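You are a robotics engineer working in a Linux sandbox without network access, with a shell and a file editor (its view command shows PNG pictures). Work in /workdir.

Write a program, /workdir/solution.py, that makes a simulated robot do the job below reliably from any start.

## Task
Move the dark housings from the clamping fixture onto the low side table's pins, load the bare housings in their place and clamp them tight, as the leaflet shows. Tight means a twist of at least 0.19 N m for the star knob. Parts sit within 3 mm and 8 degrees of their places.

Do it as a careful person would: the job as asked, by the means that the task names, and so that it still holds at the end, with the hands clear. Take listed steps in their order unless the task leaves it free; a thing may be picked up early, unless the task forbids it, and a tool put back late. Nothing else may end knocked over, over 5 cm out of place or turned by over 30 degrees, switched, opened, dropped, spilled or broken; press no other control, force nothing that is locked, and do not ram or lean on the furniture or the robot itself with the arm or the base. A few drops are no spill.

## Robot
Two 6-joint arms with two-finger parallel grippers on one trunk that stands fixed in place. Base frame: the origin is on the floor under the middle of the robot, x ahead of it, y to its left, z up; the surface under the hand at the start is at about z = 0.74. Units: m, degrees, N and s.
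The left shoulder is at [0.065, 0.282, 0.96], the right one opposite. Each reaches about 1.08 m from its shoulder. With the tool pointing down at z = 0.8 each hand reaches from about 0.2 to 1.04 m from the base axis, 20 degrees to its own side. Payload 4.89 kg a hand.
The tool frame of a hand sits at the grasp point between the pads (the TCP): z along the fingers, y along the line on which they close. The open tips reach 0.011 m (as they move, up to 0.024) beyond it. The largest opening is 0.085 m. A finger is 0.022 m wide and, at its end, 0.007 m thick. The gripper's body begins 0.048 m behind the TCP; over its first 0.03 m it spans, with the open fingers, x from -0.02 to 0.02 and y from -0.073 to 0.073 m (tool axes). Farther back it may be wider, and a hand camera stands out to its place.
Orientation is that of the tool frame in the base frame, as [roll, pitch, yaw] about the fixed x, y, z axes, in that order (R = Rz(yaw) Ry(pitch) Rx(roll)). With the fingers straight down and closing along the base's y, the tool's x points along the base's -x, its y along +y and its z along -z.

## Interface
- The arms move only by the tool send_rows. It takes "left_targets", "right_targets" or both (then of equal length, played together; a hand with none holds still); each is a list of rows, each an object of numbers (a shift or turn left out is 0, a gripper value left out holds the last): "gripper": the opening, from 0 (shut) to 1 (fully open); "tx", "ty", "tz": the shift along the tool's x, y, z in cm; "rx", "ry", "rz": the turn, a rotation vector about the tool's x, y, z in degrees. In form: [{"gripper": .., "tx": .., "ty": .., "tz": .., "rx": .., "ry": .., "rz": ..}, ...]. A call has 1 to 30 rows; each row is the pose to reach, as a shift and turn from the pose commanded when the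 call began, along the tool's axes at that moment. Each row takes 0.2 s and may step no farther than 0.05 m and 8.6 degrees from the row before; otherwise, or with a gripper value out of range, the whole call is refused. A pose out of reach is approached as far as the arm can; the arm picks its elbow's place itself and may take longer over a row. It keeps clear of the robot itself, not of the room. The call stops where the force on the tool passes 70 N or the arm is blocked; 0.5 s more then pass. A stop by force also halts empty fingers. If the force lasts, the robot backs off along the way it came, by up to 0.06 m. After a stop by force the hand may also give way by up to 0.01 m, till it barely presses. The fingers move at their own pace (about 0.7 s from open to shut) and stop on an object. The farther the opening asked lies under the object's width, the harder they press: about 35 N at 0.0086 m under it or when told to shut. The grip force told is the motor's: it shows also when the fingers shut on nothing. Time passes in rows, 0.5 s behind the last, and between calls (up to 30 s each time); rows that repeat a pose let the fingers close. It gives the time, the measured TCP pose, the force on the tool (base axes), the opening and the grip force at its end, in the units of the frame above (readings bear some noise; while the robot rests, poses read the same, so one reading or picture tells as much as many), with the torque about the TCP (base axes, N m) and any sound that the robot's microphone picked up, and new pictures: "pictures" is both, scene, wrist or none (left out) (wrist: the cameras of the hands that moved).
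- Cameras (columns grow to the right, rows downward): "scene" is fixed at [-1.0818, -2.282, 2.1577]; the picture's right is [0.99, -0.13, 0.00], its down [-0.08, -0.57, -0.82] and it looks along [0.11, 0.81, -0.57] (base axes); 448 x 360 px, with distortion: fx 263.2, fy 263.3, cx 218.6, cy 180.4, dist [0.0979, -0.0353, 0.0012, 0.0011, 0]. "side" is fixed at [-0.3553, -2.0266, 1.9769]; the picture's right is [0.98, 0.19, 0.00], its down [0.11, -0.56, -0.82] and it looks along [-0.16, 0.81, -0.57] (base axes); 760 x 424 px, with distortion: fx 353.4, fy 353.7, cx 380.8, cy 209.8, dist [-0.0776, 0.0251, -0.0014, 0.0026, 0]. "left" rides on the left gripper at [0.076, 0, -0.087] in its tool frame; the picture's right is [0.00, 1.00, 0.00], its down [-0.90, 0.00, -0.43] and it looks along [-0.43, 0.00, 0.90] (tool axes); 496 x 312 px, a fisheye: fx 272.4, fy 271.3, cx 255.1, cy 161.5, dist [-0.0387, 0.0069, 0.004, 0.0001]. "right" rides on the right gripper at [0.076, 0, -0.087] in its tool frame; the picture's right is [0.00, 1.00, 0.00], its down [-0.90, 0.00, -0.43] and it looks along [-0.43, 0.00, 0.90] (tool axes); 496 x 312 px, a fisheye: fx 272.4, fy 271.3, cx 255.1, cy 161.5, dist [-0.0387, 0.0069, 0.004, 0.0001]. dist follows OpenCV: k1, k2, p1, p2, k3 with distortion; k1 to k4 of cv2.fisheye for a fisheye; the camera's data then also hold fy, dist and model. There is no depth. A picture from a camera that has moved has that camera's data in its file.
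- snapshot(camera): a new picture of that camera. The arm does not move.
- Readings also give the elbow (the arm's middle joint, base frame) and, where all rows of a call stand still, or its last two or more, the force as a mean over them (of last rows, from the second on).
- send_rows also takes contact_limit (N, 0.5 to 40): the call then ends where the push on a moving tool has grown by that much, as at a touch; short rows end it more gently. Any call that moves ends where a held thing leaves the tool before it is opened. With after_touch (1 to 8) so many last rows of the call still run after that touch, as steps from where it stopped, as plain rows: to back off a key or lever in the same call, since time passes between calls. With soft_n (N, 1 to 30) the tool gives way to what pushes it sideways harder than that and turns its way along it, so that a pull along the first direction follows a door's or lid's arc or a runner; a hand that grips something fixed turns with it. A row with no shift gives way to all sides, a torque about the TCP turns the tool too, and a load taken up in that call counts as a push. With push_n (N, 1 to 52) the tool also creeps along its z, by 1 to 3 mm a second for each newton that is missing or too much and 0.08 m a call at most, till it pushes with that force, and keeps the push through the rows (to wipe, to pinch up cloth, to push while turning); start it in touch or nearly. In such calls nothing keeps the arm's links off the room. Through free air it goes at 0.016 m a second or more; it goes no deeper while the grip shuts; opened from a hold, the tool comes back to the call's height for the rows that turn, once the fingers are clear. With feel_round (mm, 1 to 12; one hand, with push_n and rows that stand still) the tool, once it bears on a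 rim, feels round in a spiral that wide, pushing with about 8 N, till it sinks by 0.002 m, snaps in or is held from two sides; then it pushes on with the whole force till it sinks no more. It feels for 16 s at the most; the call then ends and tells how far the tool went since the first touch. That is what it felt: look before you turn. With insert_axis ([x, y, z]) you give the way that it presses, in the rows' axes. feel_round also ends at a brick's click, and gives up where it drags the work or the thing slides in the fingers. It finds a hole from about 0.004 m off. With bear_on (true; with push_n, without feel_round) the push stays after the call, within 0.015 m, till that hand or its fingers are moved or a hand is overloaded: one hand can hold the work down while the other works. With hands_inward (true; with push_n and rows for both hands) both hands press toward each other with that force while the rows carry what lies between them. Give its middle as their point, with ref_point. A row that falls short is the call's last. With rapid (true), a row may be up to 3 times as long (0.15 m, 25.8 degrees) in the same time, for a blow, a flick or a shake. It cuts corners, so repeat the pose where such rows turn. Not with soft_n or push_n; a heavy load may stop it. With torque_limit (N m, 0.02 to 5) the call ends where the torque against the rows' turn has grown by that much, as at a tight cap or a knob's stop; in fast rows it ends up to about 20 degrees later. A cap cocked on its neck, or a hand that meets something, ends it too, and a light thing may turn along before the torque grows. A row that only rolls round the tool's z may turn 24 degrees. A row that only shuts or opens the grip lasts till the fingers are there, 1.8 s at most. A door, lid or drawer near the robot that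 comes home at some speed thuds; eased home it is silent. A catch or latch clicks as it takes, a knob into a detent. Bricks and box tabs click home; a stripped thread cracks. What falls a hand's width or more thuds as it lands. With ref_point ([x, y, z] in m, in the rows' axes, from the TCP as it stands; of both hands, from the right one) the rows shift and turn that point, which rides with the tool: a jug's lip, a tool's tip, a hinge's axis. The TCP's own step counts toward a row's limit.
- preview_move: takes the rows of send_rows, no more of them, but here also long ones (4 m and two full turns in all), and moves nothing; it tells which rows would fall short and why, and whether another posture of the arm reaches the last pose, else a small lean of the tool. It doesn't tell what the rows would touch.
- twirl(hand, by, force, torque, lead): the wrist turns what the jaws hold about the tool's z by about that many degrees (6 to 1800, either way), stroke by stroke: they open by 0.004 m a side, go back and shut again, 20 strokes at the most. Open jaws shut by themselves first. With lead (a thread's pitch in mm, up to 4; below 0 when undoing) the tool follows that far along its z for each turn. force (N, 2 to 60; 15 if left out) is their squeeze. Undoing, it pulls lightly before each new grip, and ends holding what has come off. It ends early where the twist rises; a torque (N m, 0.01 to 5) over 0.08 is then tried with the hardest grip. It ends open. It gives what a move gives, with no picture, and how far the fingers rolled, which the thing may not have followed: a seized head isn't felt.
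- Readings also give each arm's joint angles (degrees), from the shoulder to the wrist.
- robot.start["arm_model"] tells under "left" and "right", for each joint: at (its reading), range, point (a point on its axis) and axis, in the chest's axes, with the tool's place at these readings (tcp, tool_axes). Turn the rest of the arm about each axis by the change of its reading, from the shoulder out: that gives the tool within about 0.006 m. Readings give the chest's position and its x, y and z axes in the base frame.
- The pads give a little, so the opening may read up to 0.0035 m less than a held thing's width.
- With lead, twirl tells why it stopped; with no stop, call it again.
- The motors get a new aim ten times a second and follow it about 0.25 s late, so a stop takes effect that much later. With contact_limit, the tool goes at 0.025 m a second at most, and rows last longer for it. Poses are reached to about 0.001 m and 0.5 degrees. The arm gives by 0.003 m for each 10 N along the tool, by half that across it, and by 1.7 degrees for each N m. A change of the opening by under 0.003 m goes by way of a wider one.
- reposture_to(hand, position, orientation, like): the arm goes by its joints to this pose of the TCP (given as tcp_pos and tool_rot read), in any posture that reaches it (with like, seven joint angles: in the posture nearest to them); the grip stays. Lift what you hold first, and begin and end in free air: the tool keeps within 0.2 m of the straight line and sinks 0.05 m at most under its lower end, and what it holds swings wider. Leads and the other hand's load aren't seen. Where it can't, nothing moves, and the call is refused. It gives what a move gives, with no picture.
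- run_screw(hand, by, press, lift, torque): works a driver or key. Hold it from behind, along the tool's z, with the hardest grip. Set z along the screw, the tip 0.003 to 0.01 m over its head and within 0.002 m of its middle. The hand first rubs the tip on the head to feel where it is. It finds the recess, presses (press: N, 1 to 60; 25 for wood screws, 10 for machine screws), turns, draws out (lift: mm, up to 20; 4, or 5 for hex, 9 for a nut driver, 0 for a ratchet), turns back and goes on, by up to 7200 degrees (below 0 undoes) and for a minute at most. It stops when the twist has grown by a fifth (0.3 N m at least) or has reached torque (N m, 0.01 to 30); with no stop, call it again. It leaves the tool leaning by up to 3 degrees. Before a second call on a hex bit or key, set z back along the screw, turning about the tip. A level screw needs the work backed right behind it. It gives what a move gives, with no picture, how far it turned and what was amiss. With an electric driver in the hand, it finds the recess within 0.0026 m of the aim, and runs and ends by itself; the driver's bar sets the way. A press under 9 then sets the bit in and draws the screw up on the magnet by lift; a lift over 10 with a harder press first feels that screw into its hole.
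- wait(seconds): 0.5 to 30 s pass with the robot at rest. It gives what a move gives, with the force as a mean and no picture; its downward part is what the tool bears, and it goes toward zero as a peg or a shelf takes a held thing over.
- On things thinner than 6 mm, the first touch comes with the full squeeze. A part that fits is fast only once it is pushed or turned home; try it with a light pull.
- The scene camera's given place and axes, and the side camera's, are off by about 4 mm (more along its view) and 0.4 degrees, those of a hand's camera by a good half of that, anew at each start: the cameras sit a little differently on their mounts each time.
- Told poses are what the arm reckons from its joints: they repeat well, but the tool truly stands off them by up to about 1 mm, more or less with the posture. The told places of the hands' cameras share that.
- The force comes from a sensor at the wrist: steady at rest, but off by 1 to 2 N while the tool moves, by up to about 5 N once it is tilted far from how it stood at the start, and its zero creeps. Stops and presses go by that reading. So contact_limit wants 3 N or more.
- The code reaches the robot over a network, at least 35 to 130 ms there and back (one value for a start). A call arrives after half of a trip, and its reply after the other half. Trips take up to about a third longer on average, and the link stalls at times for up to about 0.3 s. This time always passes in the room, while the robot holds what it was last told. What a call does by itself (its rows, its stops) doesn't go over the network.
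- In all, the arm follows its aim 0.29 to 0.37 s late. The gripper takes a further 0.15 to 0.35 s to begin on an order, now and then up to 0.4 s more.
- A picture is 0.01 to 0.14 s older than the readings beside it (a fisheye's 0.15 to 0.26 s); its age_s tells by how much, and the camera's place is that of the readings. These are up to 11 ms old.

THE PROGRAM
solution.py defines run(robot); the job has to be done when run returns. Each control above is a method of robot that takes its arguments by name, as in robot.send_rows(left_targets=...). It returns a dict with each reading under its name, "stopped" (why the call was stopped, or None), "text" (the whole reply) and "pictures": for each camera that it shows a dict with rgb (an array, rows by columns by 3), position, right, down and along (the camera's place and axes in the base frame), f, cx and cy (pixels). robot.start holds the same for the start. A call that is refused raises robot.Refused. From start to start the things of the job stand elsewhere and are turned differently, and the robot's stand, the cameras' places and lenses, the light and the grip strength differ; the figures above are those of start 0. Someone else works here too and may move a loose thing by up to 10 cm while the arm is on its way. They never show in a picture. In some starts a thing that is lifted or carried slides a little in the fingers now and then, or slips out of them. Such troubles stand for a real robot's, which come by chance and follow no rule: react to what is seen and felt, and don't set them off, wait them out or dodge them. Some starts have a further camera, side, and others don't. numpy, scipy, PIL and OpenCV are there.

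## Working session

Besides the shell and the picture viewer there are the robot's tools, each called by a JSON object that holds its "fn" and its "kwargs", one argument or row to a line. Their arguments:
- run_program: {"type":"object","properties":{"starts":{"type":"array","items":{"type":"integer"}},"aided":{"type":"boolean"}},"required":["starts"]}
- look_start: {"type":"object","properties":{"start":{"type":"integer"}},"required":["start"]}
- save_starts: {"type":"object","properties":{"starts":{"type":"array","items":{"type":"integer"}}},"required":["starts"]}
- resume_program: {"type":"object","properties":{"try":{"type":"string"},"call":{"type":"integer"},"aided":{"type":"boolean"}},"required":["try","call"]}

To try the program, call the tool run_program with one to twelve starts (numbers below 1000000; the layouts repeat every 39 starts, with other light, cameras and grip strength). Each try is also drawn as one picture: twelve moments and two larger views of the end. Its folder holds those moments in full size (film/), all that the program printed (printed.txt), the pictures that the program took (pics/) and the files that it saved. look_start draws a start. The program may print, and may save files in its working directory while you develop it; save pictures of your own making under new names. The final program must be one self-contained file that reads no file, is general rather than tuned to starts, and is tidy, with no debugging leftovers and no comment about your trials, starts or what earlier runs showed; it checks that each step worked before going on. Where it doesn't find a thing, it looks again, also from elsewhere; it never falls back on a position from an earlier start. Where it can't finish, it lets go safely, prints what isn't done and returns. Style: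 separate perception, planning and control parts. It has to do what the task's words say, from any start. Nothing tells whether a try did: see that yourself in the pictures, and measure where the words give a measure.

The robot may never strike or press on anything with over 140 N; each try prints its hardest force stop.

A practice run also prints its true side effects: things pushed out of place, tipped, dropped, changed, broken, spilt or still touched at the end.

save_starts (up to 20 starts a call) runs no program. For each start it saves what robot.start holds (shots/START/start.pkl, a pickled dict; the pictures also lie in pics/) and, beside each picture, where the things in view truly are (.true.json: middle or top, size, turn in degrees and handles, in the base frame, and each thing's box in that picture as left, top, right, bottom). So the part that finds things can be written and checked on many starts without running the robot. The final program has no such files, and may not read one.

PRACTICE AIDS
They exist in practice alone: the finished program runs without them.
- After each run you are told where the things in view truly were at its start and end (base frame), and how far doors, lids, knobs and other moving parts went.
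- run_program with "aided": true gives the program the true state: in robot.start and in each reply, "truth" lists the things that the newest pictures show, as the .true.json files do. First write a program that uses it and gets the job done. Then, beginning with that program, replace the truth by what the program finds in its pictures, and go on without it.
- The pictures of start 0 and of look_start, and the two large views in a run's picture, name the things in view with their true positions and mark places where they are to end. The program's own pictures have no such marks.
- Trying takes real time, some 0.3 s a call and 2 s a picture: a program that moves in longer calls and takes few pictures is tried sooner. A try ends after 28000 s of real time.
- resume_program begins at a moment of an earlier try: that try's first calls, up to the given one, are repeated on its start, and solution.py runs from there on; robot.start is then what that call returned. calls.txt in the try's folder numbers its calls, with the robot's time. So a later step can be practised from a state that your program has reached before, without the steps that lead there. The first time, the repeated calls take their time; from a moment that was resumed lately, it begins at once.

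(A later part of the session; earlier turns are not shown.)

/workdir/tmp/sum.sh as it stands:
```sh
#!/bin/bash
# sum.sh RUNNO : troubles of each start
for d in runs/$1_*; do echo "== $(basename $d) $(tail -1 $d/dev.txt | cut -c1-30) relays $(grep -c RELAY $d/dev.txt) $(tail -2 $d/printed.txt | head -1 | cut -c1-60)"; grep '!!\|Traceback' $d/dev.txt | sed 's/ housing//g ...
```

```bash
cd /workdir; cat src/32_fitting.py src/34_scene.py
```

```text
# ---------------------------------------------------------------------------------------------
# Perception: fitting shapes to pictures
# ---------------------------------------------------------------------------------------------

def likeness_table():
    """How well a seen colour (column) bears out an expected one (row)."""
    table = np.eye(NOT_DARK + 1, MASKED + 1, dtype=np.float32)
    table[NOT_DARK] = 1.0 - table[DARK]
    table[:, MASKED] = 0.4
    table[DARK, LIGHT] = 0.2
    table[LIGHT, [CREAM, DARK]] = 0.8, 0.3
    table[YELLOW, [CREAM, TAN]] = 0.4
    table[CREAM, [LIGHT, DARK]] = 0.3
    return table


def play(millimetres, degrees, axes=np.eye(3)):
    """How far a pose may be off along and about three axes, as a matrix that scales unit steps."""
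    return block_diag(axes * np.multiply(millimetres, MM), axes * np.radians(degrees))


LIKENESS = likeness_table()
MOUNT_PLAY = play((2.5, 2.5, 2.5), (0.35, 0.35, 0.35))


def in_sight(points, view, scene):
    """Which points show in a view, hidden neither by the gripper nor by a thing of the scene."""
    shows = view.colours_at(view.project(points)) != MASKED
    eye = view.pose[:3, 3]
    rays = unit(points - eye)
    for thing in scene:
        toward = thing.middle - eye
        close = np.flatnonzero(shows & (toward @ toward - (rays @ toward) ** 2 < thing.shape.radius ** 2))
        if len(close):
            local = carry(inverse(thing.pose), np.vstack([eye, points[close]]))
            shows[close] = ~thing.shape.hides(local[1:], local[0])
    return shows


def patch_weights(thing, view, scene):
    """How much each colour patch of a thing counts in a view."""
    patches = thing.shape.patches
    points = carry(thing.pose, patches[:, :3])
    facing = np.sum(patches[:, 3:6] @ thing.pose[:3, :3].T * unit(view.pose[:3, 3] - points), axis=1)
    return patches[:, 7] * np.maximum(facing, 0.0) * in_sight(points, view, {thing, *scene})


def exposure(thing, views, scene):
    """How much of a thing some views show; a clear view of it counts about a third."""
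    return sum(patch_weights(thing, view, scene).sum() for view in views) / thing.shape.patches[:, 7].sum()


def best_views(thing, views, scene, count=6):
    """The views that show most of a thing."""
    worth = [exposure(thing, [view], scene) / np.linalg.norm(view.pose[:3, 3] - thing.middle) for view in views]
    return [views[i] for i in np.argsort(worth)[::-1][:count] if worth[i] > 0.1 * max(worth)]


def colour_fit(thing, poses, views, scene):
    """For each of some poses near a thing's own, how well the views' colours agree (0 to 1)."""
    patches = thing.shape.patches
    total, weight = np.zeros(len(poses)), 1e-6
    for view in views:
        weights = patch_weights(thing, view, scene)
        used = weights > 0
        seen = view.colours_at(view.project(carry(poses, patches[used, :3])))
        total += LIKENESS[patches[used, 6].astype(int), seen] @ weights[used]
        weight += weights.sum()
    return total / weight


def search_colours(thing, views, scene, spread, rounds=6, tries=240, kept=20):
    """Move a thing to where its colours fit best, by sampling ever closer around the best poses."""
    random = np.random.default_rng(0)
    start, pivot = thing.pose, thing.pivot
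    mean, cover = np.zeros(6), np.eye(6)
    for _ in range(rounds):
        steps = random.multivariate_normal(mean, cover, tries)
        fits = colour_fit(thing, nudged(start, steps @ spread.T, pivot), views, scene)
        best = steps[np.argsort(fits - 0.001 * np.sum(steps ** 2, axis=1))[-kept:]]
        mean, cover = best.mean(axis=0), 0.9 * (best - mean).T @ (best - mean) / kept + 0.1 * cover
        thing.pose = nudged(start, spread @ mean, pivot)


def visible_contours(thing, view, scene):
    """Points and directions, in the base frame, of the thing's contours that show in a view."""
    contours = thing.shape.contours
    eye = carry(inverse(thing.pose), view.pose[None, :3, 3])
    contours = contours[np.linalg.norm(eye - contours[:, :3], axis=1) < contours[:, 13]]
    sight = unit(eye - contours[:, :3])
    one, other = np.sum(contours[:, 6:9] * sight, axis=1), np.sum(contours[:, 9:12] * sight, axis=1)
    contours = contours[np.where(contours[:, 12] > 0, np.maximum(one, other) > 0.1, one * other < 0)]
    contours = np.c_[carry(thing.pose, contours[:, :3]), contours[:, 3:6] @ thing.pose[:3, :3].T]
    return contours[in_sight(contours[:, :3], view, {thing, *scene})]


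def search_edges(thing, views, scene, spread, seed=0, tries=2000, kept=30):
    """A pose, among many around a thing's own, at which its contours run nearest to like edges."""
    random = np.random.default_rng(seed)
    outlines = []
    for view in views:
        contours = visible_contours(thing, view, scene)
        du, dv = (view.project(contours[:, :3] + MM * contours[:, 3:]) - view.project(contours[:, :3])).T
        facing = np.argmax(np.abs(np.sin(np.arctan2(dv, du) - FACINGS[:, None])), axis=0)
        outlines.append((view, facing, carry(inverse(thing.pose), contours[:, :3])))
    best = np.zeros((1, 6))
    for scatter in (1.0, 0.3, 0.12):
        steps = np.vstack([best, random.choice(best, tries) + random.normal(0.0, scatter, (tries, 6))])
        poses = nudged(thing.pose, steps @ spread.T, thing.middle)
        fits = sum(view.nearness[(facing, *view.cells(view.project(carry(poses, points))))].sum(axis=1)
                   for view, facing, points in outlines)
        best = steps[np.argsort(fits)[-kept:]]
    return nudged(thing.pose, spread @ best[-1], thing.middle)


def edge_offsets(contours, view, reach):
    """Look across each contour for the picture's edge.

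    Returns the edge's offset in pixels, how clear it is (0 to 1), and how many pixels the
    contour moves toward it for each metre that its point moves along the base axes.
    """
    points, directions = contours[:, :3], contours[:, 3:]
    pixels = view.project(points)
    change = (view.project(points[:, None] + 1e-4 * np.eye(3)) - pixels[:, None]) / 1e-4
    tangent = unit(np.einsum("nk,nkc->nc", directions, change))
    normal = tangent[:, ::-1] * (1, -1)
    offsets = np.arange(-reach - 0.5, reach + 0.6, 0.5)
    line = (pixels[:, None] + normal[:, None] * offsets[:, None]).astype(np.float32)
    du, dv = (cv2.remap(slope, line, None, cv2.INTER_LINEAR) for slope in view.slopes)
    across, lengthwise = (np.linalg.norm(du * way[:, :1, None] + dv * way[:, 1:, None], axis=-1)
                          for way in (normal, tangent))
    before, here, after = across[:, :-2], across[:, 1:-1], across[:, 2:]
    strength = np.maximum(here - lengthwise[:, 1:-1] - 1.5, 0.0)
    peak = (here >= before) & (here > after) & (view.colours_at(line[:, 1:-1]) != MASKED)
    clear = strength / (strength + 6.0) * peak
    best = np.arange(len(points)), np.argmax(clear * np.exp(-(offsets[1:-1] / reach) ** 2), axis=1)
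    vertex = 0.25 * (before - after)[best] / np.minimum((before - 2 * here + after)[best], -1e-6)
    return offsets[1:-1][best[1]] + np.clip(vertex, -0.25, 0.25), clear[best], np.einsum("nkc,nc->nk", change, normal)


def fit_edges(plays, views, scene, reaches=(4, 3, 2, 2), cameras=()):
    """Move things until their contours lie on the pictures' edges.

    `plays` maps each thing to how far its pose may be off. The mounts of the given cameras
    are adjusted along with the things.
    """
    slot = {unknown: slice(6 * i, 6 * i + 6) for i, unknown in enumerate([*plays, *cameras])}
    spread = block_diag(*plays.values(), *[MOUNT_PLAY] * len(cameras))
    stiffness = np.linalg.inv(spread @ spread.T)
    moved = np.concatenate([np.zeros(6 * len(plays)), *[camera.mount for camera in cameras]])
    for reach in reaches:
        matrix, pull = stiffness.copy(), -stiffness @ moved
        for view, thing in itertools.product(views, plays):
            contours = visible_contours(thing, view, scene)
            if not len(contours):
                continue
            offset, clear, way = edge_offsets(contours, view, reach)
            rows = np.zeros((len(contours), len(moved)))
            rows[:, slot[thing]] = np.c_[way, np.cross(contours[:, :3] - thing.middle, way)]
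            if view.camera in slot:
                axes, eye = view.pose[:3, :3], view.pose[:3, 3]
                rows[:, slot[view.camera]] = -np.c_[way @ axes, np.cross(contours[:, :3] - eye, way) @ axes]
            weights = clear / (1.0 + (3.0 * offset / reach) ** 2)
            matrix += rows.T * weights @ rows
            pull += rows.T @ (weights * offset)
        step = np.linalg.solve(matrix, pull)
        moved += step
        for thing in plays:
            thing.pose = nudged(thing.pose, step[slot[thing]], thing.middle)
        for camera in cameras:
            camera.mount = moved[slot[camera]].copy()


def edge_fit(thing, views, scene):
    """The share of a thing's visible contours that lie on a clear edge."""
    found, count = 0.0, 5
    for view in views:
        contours = visible_contours(thing, view, scene)
        if len(contours):
            offset, clear, _ = edge_offsets(contours, view, 2)
            found += np.sum(np.minimum(2.0 * clear, 1.0) * np.exp(-(offset / 1.1) ** 2))
            count += len(contours)
    return found / count


def refit(thing, views, scene, spread):
    """Fit a thing that may be well off its pose to the edges of close views; returns how well it fits."""
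    others = [other for other in scene if other is not thing]
    poses = [thing.pose] + [search_edges(thing, views[-1:], others, spread, seed) for seed in range(3)]
    rivals = [Thing(thing.shape, pose) for pose in poses]
    for rival in rivals:
        fit_edges({rival: 0.7 * spread}, views, others)
    fits = [edge_fit(rival, views, others) - 0.02 * (rival is not rivals[0]) for rival in rivals]
    thing.pose = rivals[np.argmax(fits)].pose
    return max(fits)
# ---------------------------------------------------------------------------------------------
# Perception: finding the things
# ---------------------------------------------------------------------------------------------

class Overhead:
    """Maps, level by level, of the colours that a set of views sees over the table."""

    CELL, LEVEL, BORDER = 5 * MM, 6 * MM, 56

    def __init__(self, views):
        self.views = views
        self.places = np.stack(np.meshgrid(np.arange(0.25, 1.2, self.CELL), np.arange(-0.9, 0.55, self.CELL),
                                           indexing="ij"), axis=-1)
        self.seen, self.maps = {}, {}

    def likeness(self, colour, level):
        """How much each place of a level looks like a colour, with a border all round."""
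        if level not in self.seen:
            points = np.dstack([self.places, np.full(self.places.shape[:2], TABLE_Z + level * self.LEVEL)])
            self.seen[level] = np.array([view.colours_at(view.project(points)) for view in self.views])
        if (colour, level) not in self.maps:
            seen = self.seen[level]
            shown = seen != MASKED
            likeness = ((LIKENESS[colour][seen] * shown).sum(axis=0) + 0.15) / (shown.sum(axis=0) + 0.5)
            likeness = likeness.astype(np.float32)
            if colour == YELLOW:
                likeness = cv2.dilate(likeness, np.ones((2, 2)))
            self.maps[colour, level] = np.pad(likeness, self.BORDER, constant_values=0.3)
        return self.maps[colour, level]

    def table_outline(self):
        """The corners of the green table top."""
        green = self.likeness(GREEN, 0)[self.BORDER:-self.BORDER, self.BORDER:-self.BORDER] > 0.6
        places = self.places[cv2.erode(green.astype(np.uint8), np.ones((5, 5))) > 0]
        return places[ConvexHull(places).vertices]

    def guesses(self, shape, rests, vacant):
        """Poses of a shape in any of its resting ways at vacant places, the likeliest first."""
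        rows, columns = self.places.shape[:2]
        best, which = np.zeros((rows, columns), np.float32), np.zeros((rows, columns), int)
        for index, rest in enumerate(rests):
            points = carry(rest, shape.patches[:, :3] - 2 * MM * shape.patches[:, 3:6]) - (0.0, 0.0, TABLE_Z)
            weights = shape.patches[:, 7] * np.clip(0.4 + shape.patches[:, 3:6] @ rest[2, :3], 0.0, 1.0)
            cells = np.rint(points / (self.CELL, self.CELL, self.LEVEL)).astype(int) + (self.BORDER, self.BORDER, 0)
            score = np.zeros_like(best)
            for (i, j, level), colour, weight in zip(cells, shape.patches[:, 6].astype(int), weights / weights.sum()):
                if weight > 0:
                    cv2.scaleAdd(self.likeness(colour, level)[i:i + rows, j:j + columns], weight, score, score)
            which[score > best] = index
            best = np.maximum(best, score)
        peaks = (best == cv2.dilate(best, np.ones((11, 11)))) & (best > 0.45)
        for i, j in sorted(np.argwhere(peaks), key=lambda cell: -best[tuple(cell)]):
            guess = Thing(shape, shift(*self.places[i, j]) @ rests[which[i, j]])
            if vacant(guess):
                yield guess


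def standing(shape, yaw_step, heights=(0,)):
    """Upright poses of a shape, with its middle over the origin, at heights (mm) over the table."""
    return [shift(z=TABLE_Z + height * MM) @ turn("z", yaw) @ shift(*-shape.middle[:2])
            for height in heights for yaw in np.arange(0, 360 / shape.symmetry, yaw_step)]


def lying(shape, roll, yaws):
    """Poses of a housing that lies on the edge of its foot that faces the given way."""
    return [shift(z=TABLE_Z + 27 * MM) @ turn("z", yaw) @ turn("y", 90) @ turn("z", -roll) @ shift(*-shape.middle)
            for yaw in yaws]


def resting_ways(shape, usual):
    """Sets of poses in which a shape may rest: the usual ones, or else the others."""
    if shape in STATIONS:
        return [standing(shape, 5)] if usual else []
    if shape not in HOUSINGS:
        return [standing(shape, 10, (0,) if usual else (14, 26, 63, 110, 132))]
    if usual:
        return [standing(shape, 15, (0, 13, 26, 66))]
    leaning = [nudged(rest, np.radians([0, 0, 0, 16 * np.cos(way), 16 * np.sin(way), 0]), rest[:3, 3] + 42 * MM * UP)
               for rest in standing(shape, 20, (8,)) for way in np.radians(np.arange(0, 360, 60))]
    return [leaning] + [lying(shape, roll, np.arange(half, half + 180, 15))
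                        for roll in (61, -61, 121, -121) for half in (0, 180)]


def usual_play(shape):
    """How far the pose of a thing that was just found may be off."""
    if shape in STATIONS:
        return play((8, 8, 0.05), (0.02, 0.02, 3))
    return play((4, 4, 4), (9, 9, 10)) if shape in HOUSINGS else play((4, 4, 2), (2, 2, 8))


def ground(thing):
    """Put a thing that all but rests on the table exactly there."""
    low = carry(thing.pose, thing.shape.skin)[:, 2].min() - TABLE_Z
    if lean_of(thing.pose) < 4 and abs(thing.pose[2, 3] - TABLE_Z) < 4 * MM:
        yaw = np.degrees(np.arctan2(thing.pose[1, 0], thing.pose[0, 0]))
        level = turn("z", yaw)
        thing.pose = shift(*(thing.pivot - carry(level, thing.shape.pivot[None])[0])[:2], TABLE_Z) @ level
    elif low < 0 and thing.shape in PARTS:
        thing.pose = shift(z=-low) @ thing.pose


class Scene:
    """The things on the table, as far as the pictures have shown them."""

    FAINT_FIT, FAIR_FIT, GOOD_FIT = 0.11, 0.16, 0.28

    def __init__(self):
        self.things = []
        self.table = None

    def all(self, shape):
        return [thing for thing in self.things if thing.shape is shape]

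    def others(self, thing):
        return [other for other in self.things if other is not thing]

    def lacks(self, shape):
        return EXPECTED[shape] - len(self.all(shape))

    def missing(self):
        return [shape for shape in EXPECTED if self.lacks(shape)]

    def margin_on_table(self, place):
        """How far a place lies inside the table's edge."""
        return depth_in(self.table, place)

    def fit(self, thing, views):
        """How well views bear a thing out, from 0 to 1."""
        views = best_views(thing, views, self.things)
        return colour_fit(thing, thing.pose[None], views, self.things)[0] ** 2 * edge_fit(thing, views, self.things)

    def settle(self, thing, views, spread=None):
        """Fit a thing of roughly known pose to views; returns how well it fits."""
        spread = usual_play(thing.shape) if spread is None else spread
        views = best_views(thing, views, self.things)
        reaches = (9, 6, 4, 3, 2) if thing.shape is LEAFLET else (4, 3, 2, 2)
        direct, searched = Thing(thing.shape, thing.pose), Thing(thing.shape, thing.pose)
        others = self.others(thing)
        search_colours(searched, views, others, spread)
        fits = {}
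        for rival in (direct, searched):
            fit_edges({rival: spread}, views, others, reaches)
            fits[rival] = (colour_fit(rival, rival.pose[None], views, others)[0] ** 2 * edge_fit(rival, views, others))
        best = max(fits, key=fits.get)
        thing.pose = best.pose
        return fits[best]

    def survey(self, views, calibrate=False):
        """Drop the things that the views contradict and look for all that are missing."""
        cameras = list(dict.fromkeys(view.camera for view in views)) if calibrate else []
        for thing in self._shown(views, self.things):
            if not self._fixed(thing) and not self._borne_out(thing, views):
                self.things.remove(thing)
        for least in (self.FAIR_FIT, self.GOOD_FIT):
            known = list(self.things)
            for kinds in (STATIONS, PARTS):
                overhead = Overhead(views)
                if self.table is None:
                    self.table = overhead.table_outline()
                for usual in (True, False):
                    self._look_for(kinds, usual, overhead, least)
                free = [thing for thing in self._shown(views, self.things) if calibrate or thing not in known]
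                if free:
                    plays = {thing: usual_play(thing.shape) for thing in free}
                    fit_edges(plays, views, self.things, (5, 4, 3, 2, 2), cameras)
            self.things = [thing for thing in self.things if thing in known or self.fit(thing, views) > self.GOOD_FIT]
            if not self.missing():
                break
        for thing in self.things:
            ground(thing)

    def _fixed(self, thing):
        """Whether a thing can't have moved: a bench's fitting, or a seated part under another."""
        return thing.shape in (FIXTURE, SIDE_TABLE) or thing.seated and any(
            other.seated and np.linalg.norm((other.middle - thing.middle)[:2]) < 0.1
            and other.pose[2, 3] > thing.pose[2, 3] + 10 * MM for other in self.things)

    def _borne_out(self, thing, views):
        """Whether views show a thing at its pose or close by; a seated part gets the benefit of a doubt."""
        before, fit = thing.pose, self.fit(thing, views)
        if fit > self.GOOD_FIT or self.settle(thing, views) > self.GOOD_FIT:
            return True
        thing.pose = before
        return thing.seated and fit > self.FAINT_FIT

    def _shown(self, views, things):
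        """Those of some things that the views show well from close by."""
        def close(thing):
            return [view for view in views if np.linalg.norm(view.pose[:3, 3] - thing.middle) < 0.56]

        return [thing for thing in things if exposure(thing, close(thing), self.things) > 0.25]

    def _look_for(self, kinds, usual, overhead, least):
        guesses = [guess for shape in kinds if self.lacks(shape) for rests in resting_ways(shape, usual)
                   for guess in itertools.islice(overhead.guesses(shape, rests, self._vacant), self.lacks(shape) + 2)]
        fits = {guess: self.settle(guess, overhead.views) for guess in guesses}
        for guess in sorted(guesses, key=fits.get, reverse=True):
            if fits[guess] > least and self.lacks(guess.shape) and self._vacant(guess):
                self.things.append(guess)

    def _vacant(self, guess):
        """Whether a guess lies on the table, clear of the things already found."""
        core = carry(guess.pose, (guess.shape.skin[::7] + guess.shape.middle) / 2)
        return (self.margin_on_table(guess.middle) > (-0.1 if guess.shape in STATIONS else 0.0)
                and all(np.mean(thing.distance(core) < 0) < 0.1 for thing in self.things))
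```

```bash
cd /workdir; cat src/42_grips.py src/44_planner.py src/50_control.py dev/wrap.py
```

```text
# ---------------------------------------------------------------------------------------------
# Planning: ways to hold the parts
# ---------------------------------------------------------------------------------------------

FULL_OPENING = 85 * MM
WIDE, NARROW = 22 * MM, 11 * MM     # by how much the fingers open beyond a part
HOVER = 100 * MM                    # how far behind its grip a hand stops to look
APPROACH = np.array([shift(z=-back * HOVER) for back in (0, 0.12, 0.25, 0.4, 0.55, 0.75, 1)])


@dataclass(eq=False)
class Grip:
    """A way to hold a shape."""
    pose: np.ndarray        # of the tool, in the shape's frame
    width: float            # between the pads when they hold it
    spare: float            # how much wider they open on the way to it
    cost: float
    steady: bool            # good enough to seat the part, not only to carry it

    def points(self, spare=0.0):
        return gripper_points(round(self.width + spare, 3))


def grip_pair(contact, yaw, tilt, back, width, cost, steady):
    """One grip with a wide and one with a narrow opening; the TCP stays `back` behind the contact."""
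    pose = frame(np.multiply(contact, MM)) @ turn("z", yaw) @ turn("y", tilt) @ DOWN @ shift(z=-back * MM)
    return [Grip(pose, width * MM, spare, cost + abs(tilt) / 15 + extra, steady)
            for spare, extra in ((min(WIDE, FULL_OPENING - width * MM), 0.0), (NARROW, 1.5))]


def housing_grips():
    """Grips on the body or the cap, steady where both pads meet the body's round part."""
    holds = [(53, 0, 0.0), (53, 8, 0.7), (42, 0, 0.5), (42, 8, 1.0), (74, 0, 2.5), (74, 11, 3.5)]
    for yaw, tilt, (height, back, cost) in itertools.product(range(0, 360, 15), range(-105, 106, 15), holds):
        if (height < 50 and abs(tilt) < 45) or (height > 70 and abs(tilt) > 30):
            continue
        across = HOUSING_BODY @ turn("z", yaw)[:2, 1]
        middle = HOUSING_BODY[[across.argmin(), across.argmax()]].mean(axis=0)
        askew = min(yaw % 180, -yaw % 180)
        width = np.ptp(across) + 2 * (height > 70)
        yield from grip_pair((*middle, height), yaw, tilt, back, width, cost + askew / 30, askew <= 45)


@cache
def grips_of(shape):
    if shape is SPIDER:
        return [grip for yaw in range(0, 360, 90) for grip in grip_pair((0, 0, 5), yaw, 0, 18.5, 50, 0, True)]
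    if shape is KNOB:
        return [grip for yaw, tilt, higher in itertools.product(range(30, 390, 60), range(-30, 31, 15), (0, 4))
                for grip in grip_pair((0, 0, 11), yaw, tilt, 15 + higher + abs(tilt) / 6, 35, higher / 4, tilt == 0)]
    return [grip for grip in housing_grips()
            if shape.distance(carry(grip.pose, palm_points(grip)), NEAR).min() > 2 * MM]


def palm_points(grip):
    """The gripper's points without those of its pads and their roots, which come close to what it holds."""
    points = grip.points(grip.spare)
    return points[(points[:, 2] < -47 * MM) | (np.abs(points[:, 1]) > (grip.width + grip.spare) / 2 + 3 * MM)]
# ---------------------------------------------------------------------------------------------
# Planning: picks, drops and routes
# ---------------------------------------------------------------------------------------------

PARKED = {"right": shift(0.45, -0.57, 1.15) @ DOWN, "left": shift(0.45, 0.57, 1.15) @ DOWN}
LEAST_ROOM, AMPLE_ROOM = 2.5 * MM, 12 * MM
RELAY_COST = 7.0            # of setting a part down on the way and gripping it anew
LIFTS = np.array([shift(z=height * MM) for height in (0, 12, 25, 40, 60, 80)])


@dataclass
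class Drop:
    """Where a held part is to go: onto a station's seat, or else onto a free spot of the table."""
    pose: np.ndarray
    cost: float = 0.0
    station: Thing = None


@dataclass
class Hold:
    """A hand's grip on a thing."""
    hand: str
    thing: Thing
    grip: Grip

    @property
    def tool(self):
        return self.thing.pose @ self.grip.pose

    @property
    def points(self):
        """Points all over the gripper and the thing, in the tool frame."""
        return np.vstack([self.grip.points(), carry(inverse(self.grip.pose), self.thing.shape.skin[::2])])


def tool_lean(tools):
    return 180.0 - lean_of(tools)


def lowest(poses, points):
    """The height of the lowest of some points that ride on a pose, or on each of a stack of poses."""
    return (poses[..., 2, :3] @ points.T).min(axis=-1) + poses[..., 2, 3]


def parked_arm(hand, kinematics):
    """The room that a parked hand and the root of its arm take up."""
    shape = Shape("parked arm", spacing=100)
    shape.prism(disc(0, 0, 110), -350, 30, "", PARKED[hand])
    shape.prism(disc(*kinematics.points[0, :2] / MM, 215), 800, 1450, "")
    return Thing(shape, np.eye(4))


class Planner:
    """Chooses hands, grips, places and paths that leave room to everything in the scene."""

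    def __init__(self, scene, start):
        self.scene = scene
        self.arms = {hand: Kinematics(start, hand) for hand in HANDS}
        self.parked = {hand: parked_arm(hand, self.arms[hand]) for hand in HANDS}
        self.failures = []      # tool poses at which something went wrong

    @property
    def floor(self):
        """The height over which a hand may travel, above any loose part and any unseen station."""
        return TABLE_Z + (0.125 if all(self.scene.all(shape) for shape in STATIONS) else 0.29)

    def room(self, hand, tools, points, without=None, least_slack=0.3):
        """The least room that points riding on the tool, and the arm, leave along some poses."""
        joints, slack = self.arms[hand].solve(tools)
        if slack.min() < least_slack or np.abs(np.diff(joints, axis=0)).max(initial=0.0) > 1.0:
            return -np.inf
        things = self.scene.others(without) + [self.parked[other] for other in HANDS if other != hand]
        return min(gaps(carry(tools, points), things).min(), link_gaps(self.arms[hand], joints, things).min())

    def best_hold(self, things, seats):
        """The hold that most cheaply brings one of some things to a seat, or else out into the open."""
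        best, limit = None, np.inf
        for thing in things:
            drops = seats + ([] if self.in_the_open(thing) else self.spots(thing))
            for bound, hold in self.holds(thing):
                if bound + (0.0 if hold.grip.steady else RELAY_COST) >= limit:
                    continue
                cost = bound + self.cramp(hold, hold.tool, hold.grip.spare)
                drop = cost < limit and self.best_drop(hold, drops, limit - cost)
                if drop and self.way_out(hold) is not None:
                    best, limit = hold, cost + drop.cost
        return best

    def best_grip(self, thing):
        """The cheapest steady hold on a thing that stays where it is."""
        costs = [(bound + self.cramp(hold, hold.tool, hold.grip.spare), hold)
                 for bound, hold in self.holds(thing) if hold.grip.steady]
        cost, hold = min(costs, key=lambda entry: entry[0], default=(np.inf, None))
        return hold if cost < np.inf else None

    def holds(self, thing):
        """The holds on a thing that are in reach, each after a lower bound of its cost, in that order."""
        grips = grips_of(thing.shape)
        tools = thing.pose @ np.array([grip.pose for grip in grips])
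        lever = np.linalg.norm((tools[:, :3, 3] - thing.middle)[:, :2], axis=1)
        bounds = [grip.cost for grip in grips] + tool_lean(tools) / 45 + lever / (20 * MM) + self._blame(tools)
        found = [(bounds[index] + 0.5 * (hand == "left"), Hold(hand, thing, grips[index])) for hand in HANDS
                 for index in np.flatnonzero((self.arms[hand].solve(tools)[1] > 1) & (tool_lean(tools) < 52))]
        return sorted(found, key=lambda entry: entry[0])

    def cramp(self, hold, tool, spare, least_slack=1.0):
        """The cost of the lack of room for a hold at a tool pose and for the open hand's way there."""
        shut, opened = hold.grip.points(), hold.grip.points(spare)
        if min(lowest(tool, shut), lowest(tool, opened)) < TABLE_Z + 1.2 * MM:
            return np.inf
        room = self.room(hold.hand, tool[None], shut, hold.thing, least_slack)
        if room > LEAST_ROOM:
            room = min(room, self.room(hold.hand, tool @ APPROACH, opened, hold.thing, least_slack))
        return max(AMPLE_ROOM - room, 0.0) / (3 * MM) if room > LEAST_ROOM else np.inf

    def way_out(self, hold):
        """Tool poses that lift a gripped thing clear: straight up, or first aside from under an edge."""
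        asides = [(0.0, 0.0)] + [(far * np.cos(way), far * np.sin(way)) for far in (12 * MM, 25 * MM, 40 * MM)
                                 for way in np.radians(np.arange(0, 360, 45))]
        skin, others = carry(hold.thing.pose, hold.thing.shape.skin), self.scene.others(hold.thing)
        least = [min(gaps(skin, [other]), 3 * MM) - 1.5 * MM for other in others]
        for aside in asides:
            way = np.array([(0.0, 0.0, 0.0), (0.0, 0.0, 3 * MM), (*aside, 3 * MM), (*aside, 85 * MM)])
            moves = np.vstack([np.linspace(start, end, 2 + int(np.linalg.norm(end - start) / (4 * MM)))
                               for start, end in zip(way, way[1:])])
            if (all(gaps(skin + moves[:, None], [other]).min() > room for other, room in zip(others, least))
                    and self.room(hold.hand, frame(moves[::3]) @ hold.tool, hold.grip.points(), hold.thing) > MM):
                return frame(way) @ hold.tool
        return None

    def best_drop(self, hold, drops, limit=np.inf):
        """The cheapest of some drops for a held thing, if one costs less than a limit."""
        drops = [drop for drop in drops if drop.cost < limit and (hold.grip.steady or not drop.station)]
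        if not drops:
            return None
        tools = np.array([drop.pose for drop in drops]) @ hold.grip.pose
        lean, seat = tool_lean(tools), np.array([bool(drop.station) for drop in drops])
        bounds = [drop.cost for drop in drops] + lean / np.where(seat, 20, 45) + self._blame(tools)
        joints, slack = self.arms[hold.hand].solve(tools)
        over_table = np.minimum(lowest(tools, hold.grip.points()) - TABLE_Z + MM,
                                link_gaps(self.arms[hold.hand], joints, []))
        bounds[(slack < 1) | (over_table < LEAST_ROOM) | (lean > np.where(seat, 34, 95))] = np.inf
        best = None
        for index in np.argsort(bounds)[:30]:
            if bounds[index] >= limit:
                break
            cost = bounds[index] + self.cramp(hold, tools[index], NARROW)
            if cost < limit and self._lands(hold, drops[index]) and self._leads_on(hold.thing, drops[index]):
                best, limit = replace(drops[index], cost=cost), cost
        return best

    def spots(self, thing):
        """Drops on free spots of the table near a thing: upright, or else as it lies now."""
        places = np.array(list(itertools.product(np.arange(0.38, 0.87, 0.03), np.arange(-0.78, 0.28, 0.03))))
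        places = places[self._openness(places, thing) > 8 * MM]
        if not len(places):
            return []
        costs = RELAY_COST + 3.0 * np.linalg.norm(places - thing.middle[:2], axis=1)
        costs += np.maximum(40 * MM - self._openness(places, thing), 0.0) / (12 * MM)
        rests = {0.0: np.eye(4)}
        if lean_of(thing.pose) > 60:
            rests[RELAY_COST] = frame(rotation=thing.pose[:3, :3])
        drops = []
        for extra, rest in rests.items():
            rest = rest @ shift(*-thing.shape.middle)
            rest = shift(z=TABLE_Z - lowest(rest, thing.shape.skin)) @ rest
            turned = [turn("z", yaw) @ rest for yaw in range(0, 360, 30)]
            drops += [Drop(shift(*places[index]) @ pose, costs[index] + extra)
                      for index in np.argsort(costs)[:75:3] for pose in turned]
        return drops

    def in_the_open(self, thing):
        return lean_of(thing.pose) < 5 and self._openness(thing.middle[None, :2], thing)[0] > 0

    def viewpoints(self, place, count=3):
        """A hand, and tool poses from which its camera looks at a place of the table from different sides."""
        aimed = shift(z=-0.28) @ shift(x=0.1)
        tools = np.array([shift(*place, TABLE_Z + 0.05) @ turn("z", yaw) @ turn("y", lean) @ DOWN @ aimed
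                          for yaw in range(0, 360, 45) for lean in (0, 15)])
        points = gripper_points(FULL_OPENING)
        free = {hand: [tool for tool in tools if self.room(hand, tool[None], points, least_slack=1.0) > AMPLE_ROOM
                       and lowest(tool, points) > self.floor] for hand in HANDS}
        hand = max(HANDS, key=lambda side: len(free[side]))
        chosen = free[hand][:1]
        while len(chosen) < min(count, len(free[hand])):
            chosen.append(max(free[hand], key=lambda tool: apart(np.array(chosen), tool)[0].min()))
        return hand, chosen

    def route(self, hand, start, goal, points):
        """Legs of tool poses that lead up from a start, over everything, and down to a goal."""
        arm = self.arms[hand]
        wanted = min(AMPLE_ROOM, *(self.room(hand, end[None], points) - 2 * MM for end in (start, goal)))

        def raised(pose, rise, pull):
            inward = unit((arm.points[0] - pose[:3, 3]) * (1, 1, 0)) * pull
            return frame(inward + UP * max(self.floor + rise - lowest(pose, points), 0.0)) @ pose

        for rise, pull in itertools.product((0.01, 0.05, 0.1, 0.16, 0.22), (0.0, 0.05, 0.12, -0.05)):
            ends = np.array([raised(start, rise, pull), raised(goal, rise, pull)])
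            first, last = arm.solve(ends)[0]
            over = arm.forward(np.linspace(first, last, 3 + int(np.abs(last - first).max() / 0.04)))[0]
            legs = [line(start, ends[0], 12), over, line(ends[1], goal, 12)]
            if (lowest(over, points).min() > self.floor
                    and all(self.room(hand, leg, points) >= wanted > -np.inf for leg in legs)):
                return legs
        return None

    def _lands(self, hold, drop):
        """Whether the shut hand and its thing come straight down to a drop without touching another part."""
        beside = [thing for thing in self.scene.others(hold.thing) if thing is not drop.station
                  and carry(thing.pose, thing.shape.skin)[:, 2].max() > drop.pose[2, 3] + 12 * MM]
        return (gaps(carry(LIFTS @ drop.pose, hold.thing.shape.skin), beside).min() > LEAST_ROOM
                and self.room(hold.hand, LIFTS @ drop.pose @ hold.grip.pose, hold.grip.points(), hold.thing,
                              least_slack=1.0) > LEAST_ROOM)

    def _leads_on(self, thing, drop):
        """Whether a thing is upright at a drop, or lies there so that it can easily be stood up."""
        return lean_of(drop.pose) < 60 or any(
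            self.cramp(replace(hold, thing=thing), hold.tool, hold.grip.spare) < 1.0
            for _, hold in self.holds(Thing(thing.shape, drop.pose)) if tool_lean(hold.grip.pose) < 50)

    def _blame(self, tools):
        """An extra cost for tool poses like those at which something went wrong."""
        costs = np.zeros(len(tools))
        for failure in self.failures:
            distance, angle = apart(failure, tools)
            costs += 1.5 * ((distance < 25 * MM) & (angle < 20))
        return costs

    def _openness(self, places, thing):
        """How much more than the least room places on the table leave a thing, within the right arm's reach."""
        reach = np.linalg.norm(places - self.arms["right"].points[0, :2], axis=1)
        outlines = [cv2.convexHull(carry(other.pose, other.shape.skin)[:, :2].astype(np.float32))
                    for other in self.scene.others(thing)]
        rooms = [min([self.scene.margin_on_table(place)] + [-depth_in(outline, place) for outline in outlines])
                 for place in places]
        return np.min([np.subtract(rooms, max(thing.shape.radius + 13 * MM, 75 * MM)), reach - 0.35, 0.83 - reach],
                      axis=0)
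# ---------------------------------------------------------------------------------------------
# Control: one arm
# ---------------------------------------------------------------------------------------------

class Trouble(Exception):
    """A step didn't go as planned."""


def eased(length):
    """Marks from 0 to a length, at most 1 apart, and closer together toward both ends."""
    for count in itertools.count(1):
        speeds = np.minimum(np.minimum(np.arange(count), np.arange(count)[::-1]) + 1, 3) / 3
        if speeds.sum() >= length:
            return np.cumsum(speeds) * length / speeds.sum()


class Arm:
    """Moves one hand and keeps its latest readings."""

    ROW_TURN = np.radians(7.0)
    CALL_LENGTH = 14            # in full rows

    def __init__(self, robot, hand):
        self.robot, self.hand, self.reading = robot, hand, robot.start
        self.camera = Camera()
        self.opening = self.width       # as last ordered

    @property
    def pose(self):
        return tool_pose(self.reading, self.hand)

    @property
    def width(self):
        return self.reading[f"{self.hand}_gripper_width"]

    def follow(self, path, pace=40 * MM, guard=None):
        """Go through tool poses at a pace (m a row). With a guard (N), stop at a touch and tell so."""
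        path = np.array([self.pose, *path])
        steps = step_of(inverse(path[:-1]) @ path[1:])
        lengths = 1e-6 + np.maximum(np.linalg.norm(steps[:, :3], axis=1) / pace,
                                    np.linalg.norm(steps[:, 3:], axis=1) / self.ROW_TURN)
        starts = np.cumsum(lengths) - lengths
        calls = int(np.ceil(lengths.sum() / self.CALL_LENGTH))
        for call in range(calls):
            marks = call * lengths.sum() / calls + eased(lengths.sum() / calls)
            index = np.searchsorted(starts, marks) - 1
            poses = path[index] @ motion(steps[index] * ((marks - starts[index]) / lengths[index])[:, None])
            stopped = self._send(step_of(inverse(self.pose) @ poses), **({"contact_limit": guard} if guard else {}))
            if stopped and guard and "changed by as much as was asked" in stopped:
                return True
            distance, angle = apart(self.pose, poses[-1])
            if stopped or distance > 8 * MM or angle > 4:
                raise Trouble(f"the {self.hand} hand didn't get through: {stopped or 'it fell short'}")
        return False

    def set_opening(self, opening):
        opening = min(opening, FULL_OPENING)
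        if abs(opening - self.opening) > 3 * MM:
            self.opening = opening
            self._call("send_rows", **{f"{self.hand}_targets": [{"gripper": float(opening / FULL_OPENING)}]})

    def look(self):
        self._send(np.zeros((1, 6)), pictures="wrist")
        return View(self.camera, self.reading, self.hand)

    def wait(self, seconds):
        self._call("wait", seconds=seconds)

    def screw(self, degrees, torque):
        """Turn what lies between the fingers down a thread; tells how far it went and whether it stopped."""
        stopped = self._call("twirl", hand=self.hand, by=degrees, force=15, torque=torque, lead=THREAD_LEAD / MM)
        self.opening = self.width
        return abs(self.reading.get("fingers rolled", 0.0)) / 360 * THREAD_LEAD, bool(stopped)

    def twist(self, degrees, torque):
        """Turn the tool slowly about its z; tells whether the twist rose to a torque on the way."""
        steps = np.outer(np.linspace(0, np.radians(degrees), 16)[1:], (0, 0, 0, 0, 0, 1))
        return "torque grew" in (self._send(steps, torque_limit=torque) or "")

    def _send(self, steps, **options):
        rows = [dict(zip(("tx", "ty", "tz", "rx", "ry", "rz"), map(float, (*step[:3] * 100, *np.degrees(step[3:])))))
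                for step in steps]
        return self._call("send_rows", **{f"{self.hand}_targets": rows}, **options)

    def _call(self, control, **arguments):
        try:
            self.reading = getattr(self.robot, control)(**arguments)
        except self.robot.Refused as refusal:
            raise Trouble(f"the robot refused: {refusal}") from refusal
        return self.reading["stopped"]
# ---- development wrapper ----
import pickle as _pk, time as _tm, os as _os, traceback as _tb
_run=run; _LOG=[]; _OUT=open('dev.txt','w'); _S={}
def _p(*a):
    print(f"[{len(_LOG)} {_S.get('t',0):.0f}s]",*a,file=_OUT,flush=True)
def _ps(t):
    m=t.middle; R=t.pose[:3,:3]
    return f"{t.shape.name} ({m[0]:.4f} {m[1]:.4f} {m[2]:.4f}) yaw {np.degrees(np.arctan2(R[1,0],R[0,0])):.1f} lean {lean_of(t.pose):.1f}"
def _err(t):
    T=_S.get('truth') or []; T=T['things'] if isinstance(T,dict) else T
    T=[x for x in T if t.shape.name in x['name']]
    if not T: return ''
    x=min(T,key=lambda x:np.linalg.norm(t.middle-x['centre'])); R=t.pose[:3,:3]; m=360/t.shape.symmetry
    dy=(np.degrees(np.arctan2(R[1,0],R[0,0]))-x['yaw']-(30 if t.shape is KNOB else 0)+m/2)%m-m/2
    return f"ERR {np.round((t.middle-x['centre'])*1e3,1)} dyaw {dy:.1f} lean {lean_of(t.pose):.1f}/{x['tilt']}"
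def _gd(g):
    c=g.pose[:3,1]; return f"yaw{np.degrees(np.arctan2(-c[0],c[1])):.1f} tilt{180-lean_of(g.pose):.1f} at{np.round(g.pose[:3,3]*1e3,1)} sp{g.spare*1e3:.0f}"
class _Rec:
    def __init__(s,r): s._r=r; s.start=r.start; s.Refused=r.Refused; s._keep('start',{},r.start)
    def _keep(s,n,k,r):
        _S['t']=r.get('t',_S.get('t',0))
        if r.get('truth'): _S['truth']=r['truth']
        d={a:b for a,b in r.items() if a!='text'}; d['pictures']={h:v for h,v in (r.get('pictures') or {}).items() if h in HANDS}; d['call']=(n,k)
        with open('log.pks','ab') as f: _pk.dump(d,f)
        _LOG.append(n)
    def __getattr__(s,n):
        def f(**k):
            r=getattr(s._r,n)(**k); s._keep(n,k,r)
            if r.get('stopped'):
                h='left' if ('left_targets' in k or k.get('hand')=='left') else 'right'
                _p('  stop',r['stopped'][:70],r[h+'_tcp_pos'],'F',r[h+'_wrist_force'],'T',r[h+'_wrist_torque'])
            return r
        return f
def _hook(cls,name,after=None,before=None):
    f=getattr(cls,name)
    def g(self,*a,**k):
        if before: before(self,*a,**k)
        try: r=f(self,*a,**k)
        except Trouble as e:
            if not getattr(e,'told',0): e.told=1; _p('!!',name,e)
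            if after and name in('_confirm','_measure_grip'): after(self,None,*a,**k)
            raise
        if after: after(self,r,*a,**k)
        return r
    setattr(cls,name,g)
def _dump(w):
    with open('states.pks','ab') as f: _pk.dump((len(_LOG),[(t.shape.name,t.pose) for t in w.scene.things],{h:w.arms[h].camera.mount for h in HANDS},w.scene.table,w.hold and (w.hold.hand,w.hold.thing.shape.name,w.hold.grip.pose)),f)
_hook(Worker,'pick',before=lambda w,h:(_dump(w),_p('PICK',h.hand,_ps(h.thing),_gd(h.grip))))
_hook(Worker,'_confirm',lambda w,r,t,v,tol:_p('  confirm',_ps(t),f"fit {w.scene.fit(t,v[-1:]):.2f}",_err(t)))
_hook(Worker,'_measure_grip',lambda w,r,v:w.hold and (_dump(w),_p('  grip',_gd(w.hold.grip),f"w {w.arms[w.hold.hand].width*1e3:.1f} edge {edge_fit(w.hold.thing,[v],[]):.2f}",_err(w.hold.thing))))
_hook(Worker,'_seat',lambda w,r,d:_p('  seated; station',np.round(d.station.pose[:2,3],4)),lambda w,d:_p(' SEAT',np.round(d.pose[:3,3],4),'station',np.round(d.station.pose[:2,3],4)))
_hook(Worker,'_set_down',None,lambda w,d:_p(' RELAY',np.round(d.pose[:3,3],4),f"lean {lean_of(d.pose):.0f}"))
_hook(Worker,'tighten',lambda w,r,h:_p('TIGHT',r,_ps(h.thing),_err(h.thing)))
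_hook(Worker,'recover',None,lambda w:_p('RECOVER'))
_hook(Worker,'_move'); _hook(Worker,'place'); _hook(Job,'advance')
_hook(Worker,'look_around',lambda w,r,p:(_dump(w),_p('LOOKED',np.round(p,2),'missing',[m.name for m in w.scene.missing()])))
_hook(Worker,'survey',lambda w,r:(_dump(w),_p('SURVEY missing',[m.name for m in w.scene.missing()])))
def _breakaway(w):
    h=w.planner.best_grip(w.scene.all(KNOB)[0]); a=w.arms[h.hand]; w._reach(h); w._grip(h); z=a.reading[h.hand+'_wrist_torque'][2]
    for k in range(12):
        a._send(np.array([[0,0,0,0,0,-np.radians(.4)]]*2)); _p('BREAK',round(a.reading[h.hand+'_wrist_torque'][2]-z,2),a.reading[h.hand+'_tool_rot'][2],_err(h.thing))
    w._back_out(h)
_hook(Worker,'_back_out',None,lambda w,h:0)
_so=Arm.set_opening
def _set(a,o):
    was=a.opening; _so(a,o)
    if 0<was<.058 and a.opening>was+.005 and a.reading[a.hand+'_wrist_force'][2]<-1.8: _p('  HANG?',a.reading[a.hand+'_wrist_force'],round(180-lean_of(a.pose)))
Arm.set_opening=_set
_N=int(_os.getcwd().split('start')[-1]) if 'start' in _os.getcwd() else 0
PATIENCE=7
if 2000<=_N<3000:
    _R=np.random.default_rng(_N); _plan={'n':0,'housing':int(_R.integers(0,8)),'spider':1,'star knob':int(_R.random()<.6)}
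    _mv=Worker._move
    def _move(w,hand,goal):
        h=w.hold
        if h and h.hand==hand:
            if h.thing.shape in HOUSINGS: go=_plan['n']==_plan['housing']; _plan['n']+=1
            else: go=_plan[h.thing.shape.name]; _plan[h.thing.shape.name]=0
            a=w.arms[hand]; legs=go and w.planner.route(hand,a.pose,goal,h.points)
            if legs:
                k=int(len(legs[1])*_R.random()**.6); a.follow(legs[0][1:]); a.follow(legs[1][:k+1])
                a.set_opening(a.width+8*MM); a.set_opening(0.); a.wait(1)
                T=_S['truth']; T=T['things'] if isinstance(T,dict) else T
                _p('DROPPED',h.thing.shape.name,'from',a.pose[:3,3].round(3))
                raise Trouble('dropped')
        _mv(w,hand,goal)
    Worker._move=_move
def run(robot):
    t=_tm.process_time()
    try: _run(_Rec(robot))
    except Exception: _p(_tb.format_exc()); raise
    finally: print(f'cpu {_tm.process_time()-t:.0f}s'); _p('END')
```

```bash
cd /workdir; bash tmp/sum.sh 019 14; grep -c "HANG?" runs/019_*/dev.txt
```

```text
== 019_start2002 [398 1030s] END relays 1 Done: all parts are seated, and the star knob has borne a tw
[203 438s] !! place dropped
[322 702s] !! place dropped
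== 019_start2003 [822 2122s] END relays 3 Not done: load the bare housings onto the fixture's pins; pu
[113 257s] !! _move the right hand didn't get through: stopped in row 11 (right hand): the held thing left the tool
[128 294s] !! _confirm the dark isn't where it was expected
[224 513s] !! place dropped
[397 892s] !! place dropped
[449 1041s] !! _confirm the bare isn't where it was expected
[515 1232s] !! _confirm the spider isn't where it was expected
[655 1633s] !! _confirm the spider isn't where it was expected
[759 1938s] !! _confirm the bare isn't where it was expected
[820 2117s] !! _confirm the spider isn't where it was expected
== 019_start2004 [210 509s] END relays 2 Not done: move the dark housings onto the side table's pins;
[167 377s] !! place dropped
[179 409s] !! advance no grip on the dark is free
[189 443s] !! advance no grip on the dark is free
[199 473s] !! advance no grip on the dark is free
[209 504s] !! advance no grip on the dark is free
== 019_start2005 [252 656s] END relays 0 Not done: move the dark housings onto the side table's pins;
[94 227s] !! place dropped
[191 481s] !! place dropped
[201 504s] !! advance no grip on the dark is free
[211 533s] !! advance no grip on the dark is free
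[221 562s] !! advance no grip on the dark is free
[231 591s] !! advance no grip on the dark is free
[241 620s] !! advance no grip on the dark is free
[251 650s] !! advance no grip on the dark is free
== 019_start2006 [758 1687s] END relays 5 Done: all parts are seated, and the star knob has borne a tw
[67 153s] !! place dropped
[86 203s] !! pick there is no room to grip the dark
[255 541s] !! _seat the dark doesn't go onto its seat
[334 682s] !! _seat the dark doesn't go onto its seat
[434 844s] !! _seat the dark doesn't go onto its seat
[466 913s] !! _confirm the dark isn't where it was expected
[650 1300s] !! place dropped
[704 1410s] !! place dropped
== 019_start2007 [462 905s] END relays 5 Not done: move the dark housings onto the side table's pins;
[123 276s] !! place dropped
[151 344s] !! _move the right hand didn't get through: stopped in row 7 (right hand): the held thing left the tool
[284 593s] !! _seat the dark doesn't go onto its seat
[365 732s] !! _seat the dark doesn't go onto its seat
[448 878s] !! _seat the dark doesn't go onto its seat
== 019_start2008 [713 1478s] END relays 6 Not done: load the bare housings onto the fixture's pins; pu
[186 424s] !! place dropped
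[279 630s] !! _confirm the bare isn't where it was expected
[300 688s] !! _confirm the bare isn't where it was expected
[341 787s] !! _confirm the bare isn't where it was expected
[408 920s] !! _seat the bare doesn't go onto its seat
[521 1116s] !! _seat the bare doesn't go onto its seat
[608 1274s] !! _seat the bare doesn't go onto its seat
[696 1440s] !! _seat the bare doesn't go onto its seat
== 019_start2009 [400 1074s] END relays 0 Done: all parts are seated, and the star knob has borne a tw
[146 340s] !! _confirm the bare isn't where it was expected
[260 591s] !! place dropped
[323 736s] !! place dropped
== 019_start2010 [511 1287s] END relays 3 Done: all parts are seated, and the star knob has borne a tw
[200 436s] !! place dropped
[364 787s] !! place dropped
[419 908s] !! place dropped
== 019_start2012 [841 1946s] END relays 3 Not done: put the star knob onto the stud; tighten the star 
[197 429s] !! place dropped
[369 782s] !! place dropped
[424 900s] !! place dropped
[481 1038s] !! _confirm the star knob isn't where it was expected
[535 1169s] !! advance no grip on the star knob is free
[602 1345s] !! _confirm the star knob isn't where it was expected
[697 1589s] !! advance no grip on the star knob is free
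[786 1814s] !! advance no star knob is in sight
[840 1943s] !! _confirm the star knob isn't where it was expected
== 019_start2013 [1007 2406s] END relays 3 Not done: put the star knob onto the stud; tighten the star 
[118 266s] !! place dropped
[274 603s] !! _confirm the bare isn't where it was expected
[395 860s] !! place dropped
[452 986s] !! place dropped
[552 1232s] !! advance no star knob is in sight
[623 1412s] !! _confirm the star knob isn't where it was expected
[717 1656s] !! advance no star knob is in sight
[811 1902s] !! advance no star knob is in sight
[909 2149s] !! advance no grip on the star knob is free
[1005 2399s] !! advance no star knob is in sight
== 019_start2014 [182 456s] END relays 0 Not done: move the dark housings onto the side table's pins;
[119 277s] !! place dropped
[131 306s] !! advance no grip on the dark is free
[141 337s] !! advance no grip on the dark is free
[151 365s] !! advance no grip on the dark is free
[161 393s] !! advance no grip on the dark is free
[171 422s] !! advance no grip on the dark is free
[181 450s] !! advance no grip on the dark is free
runs/019_start2002/dev.txt:0
runs/019_start2003/dev.txt:2
runs/019_start2004/dev.txt:1
runs/019_start2005/dev.txt:0
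runs/019_start2006/dev.txt:0
runs/019_start2007/dev.txt:0
runs/019_start2008/dev.txt:0
runs/019_start2009/dev.txt:0
runs/019_start2010/dev.txt:0
runs/019_start2012/dev.txt:0
runs/019_start2013/dev.txt:0
runs/019_start2014/dev.txt:0
```

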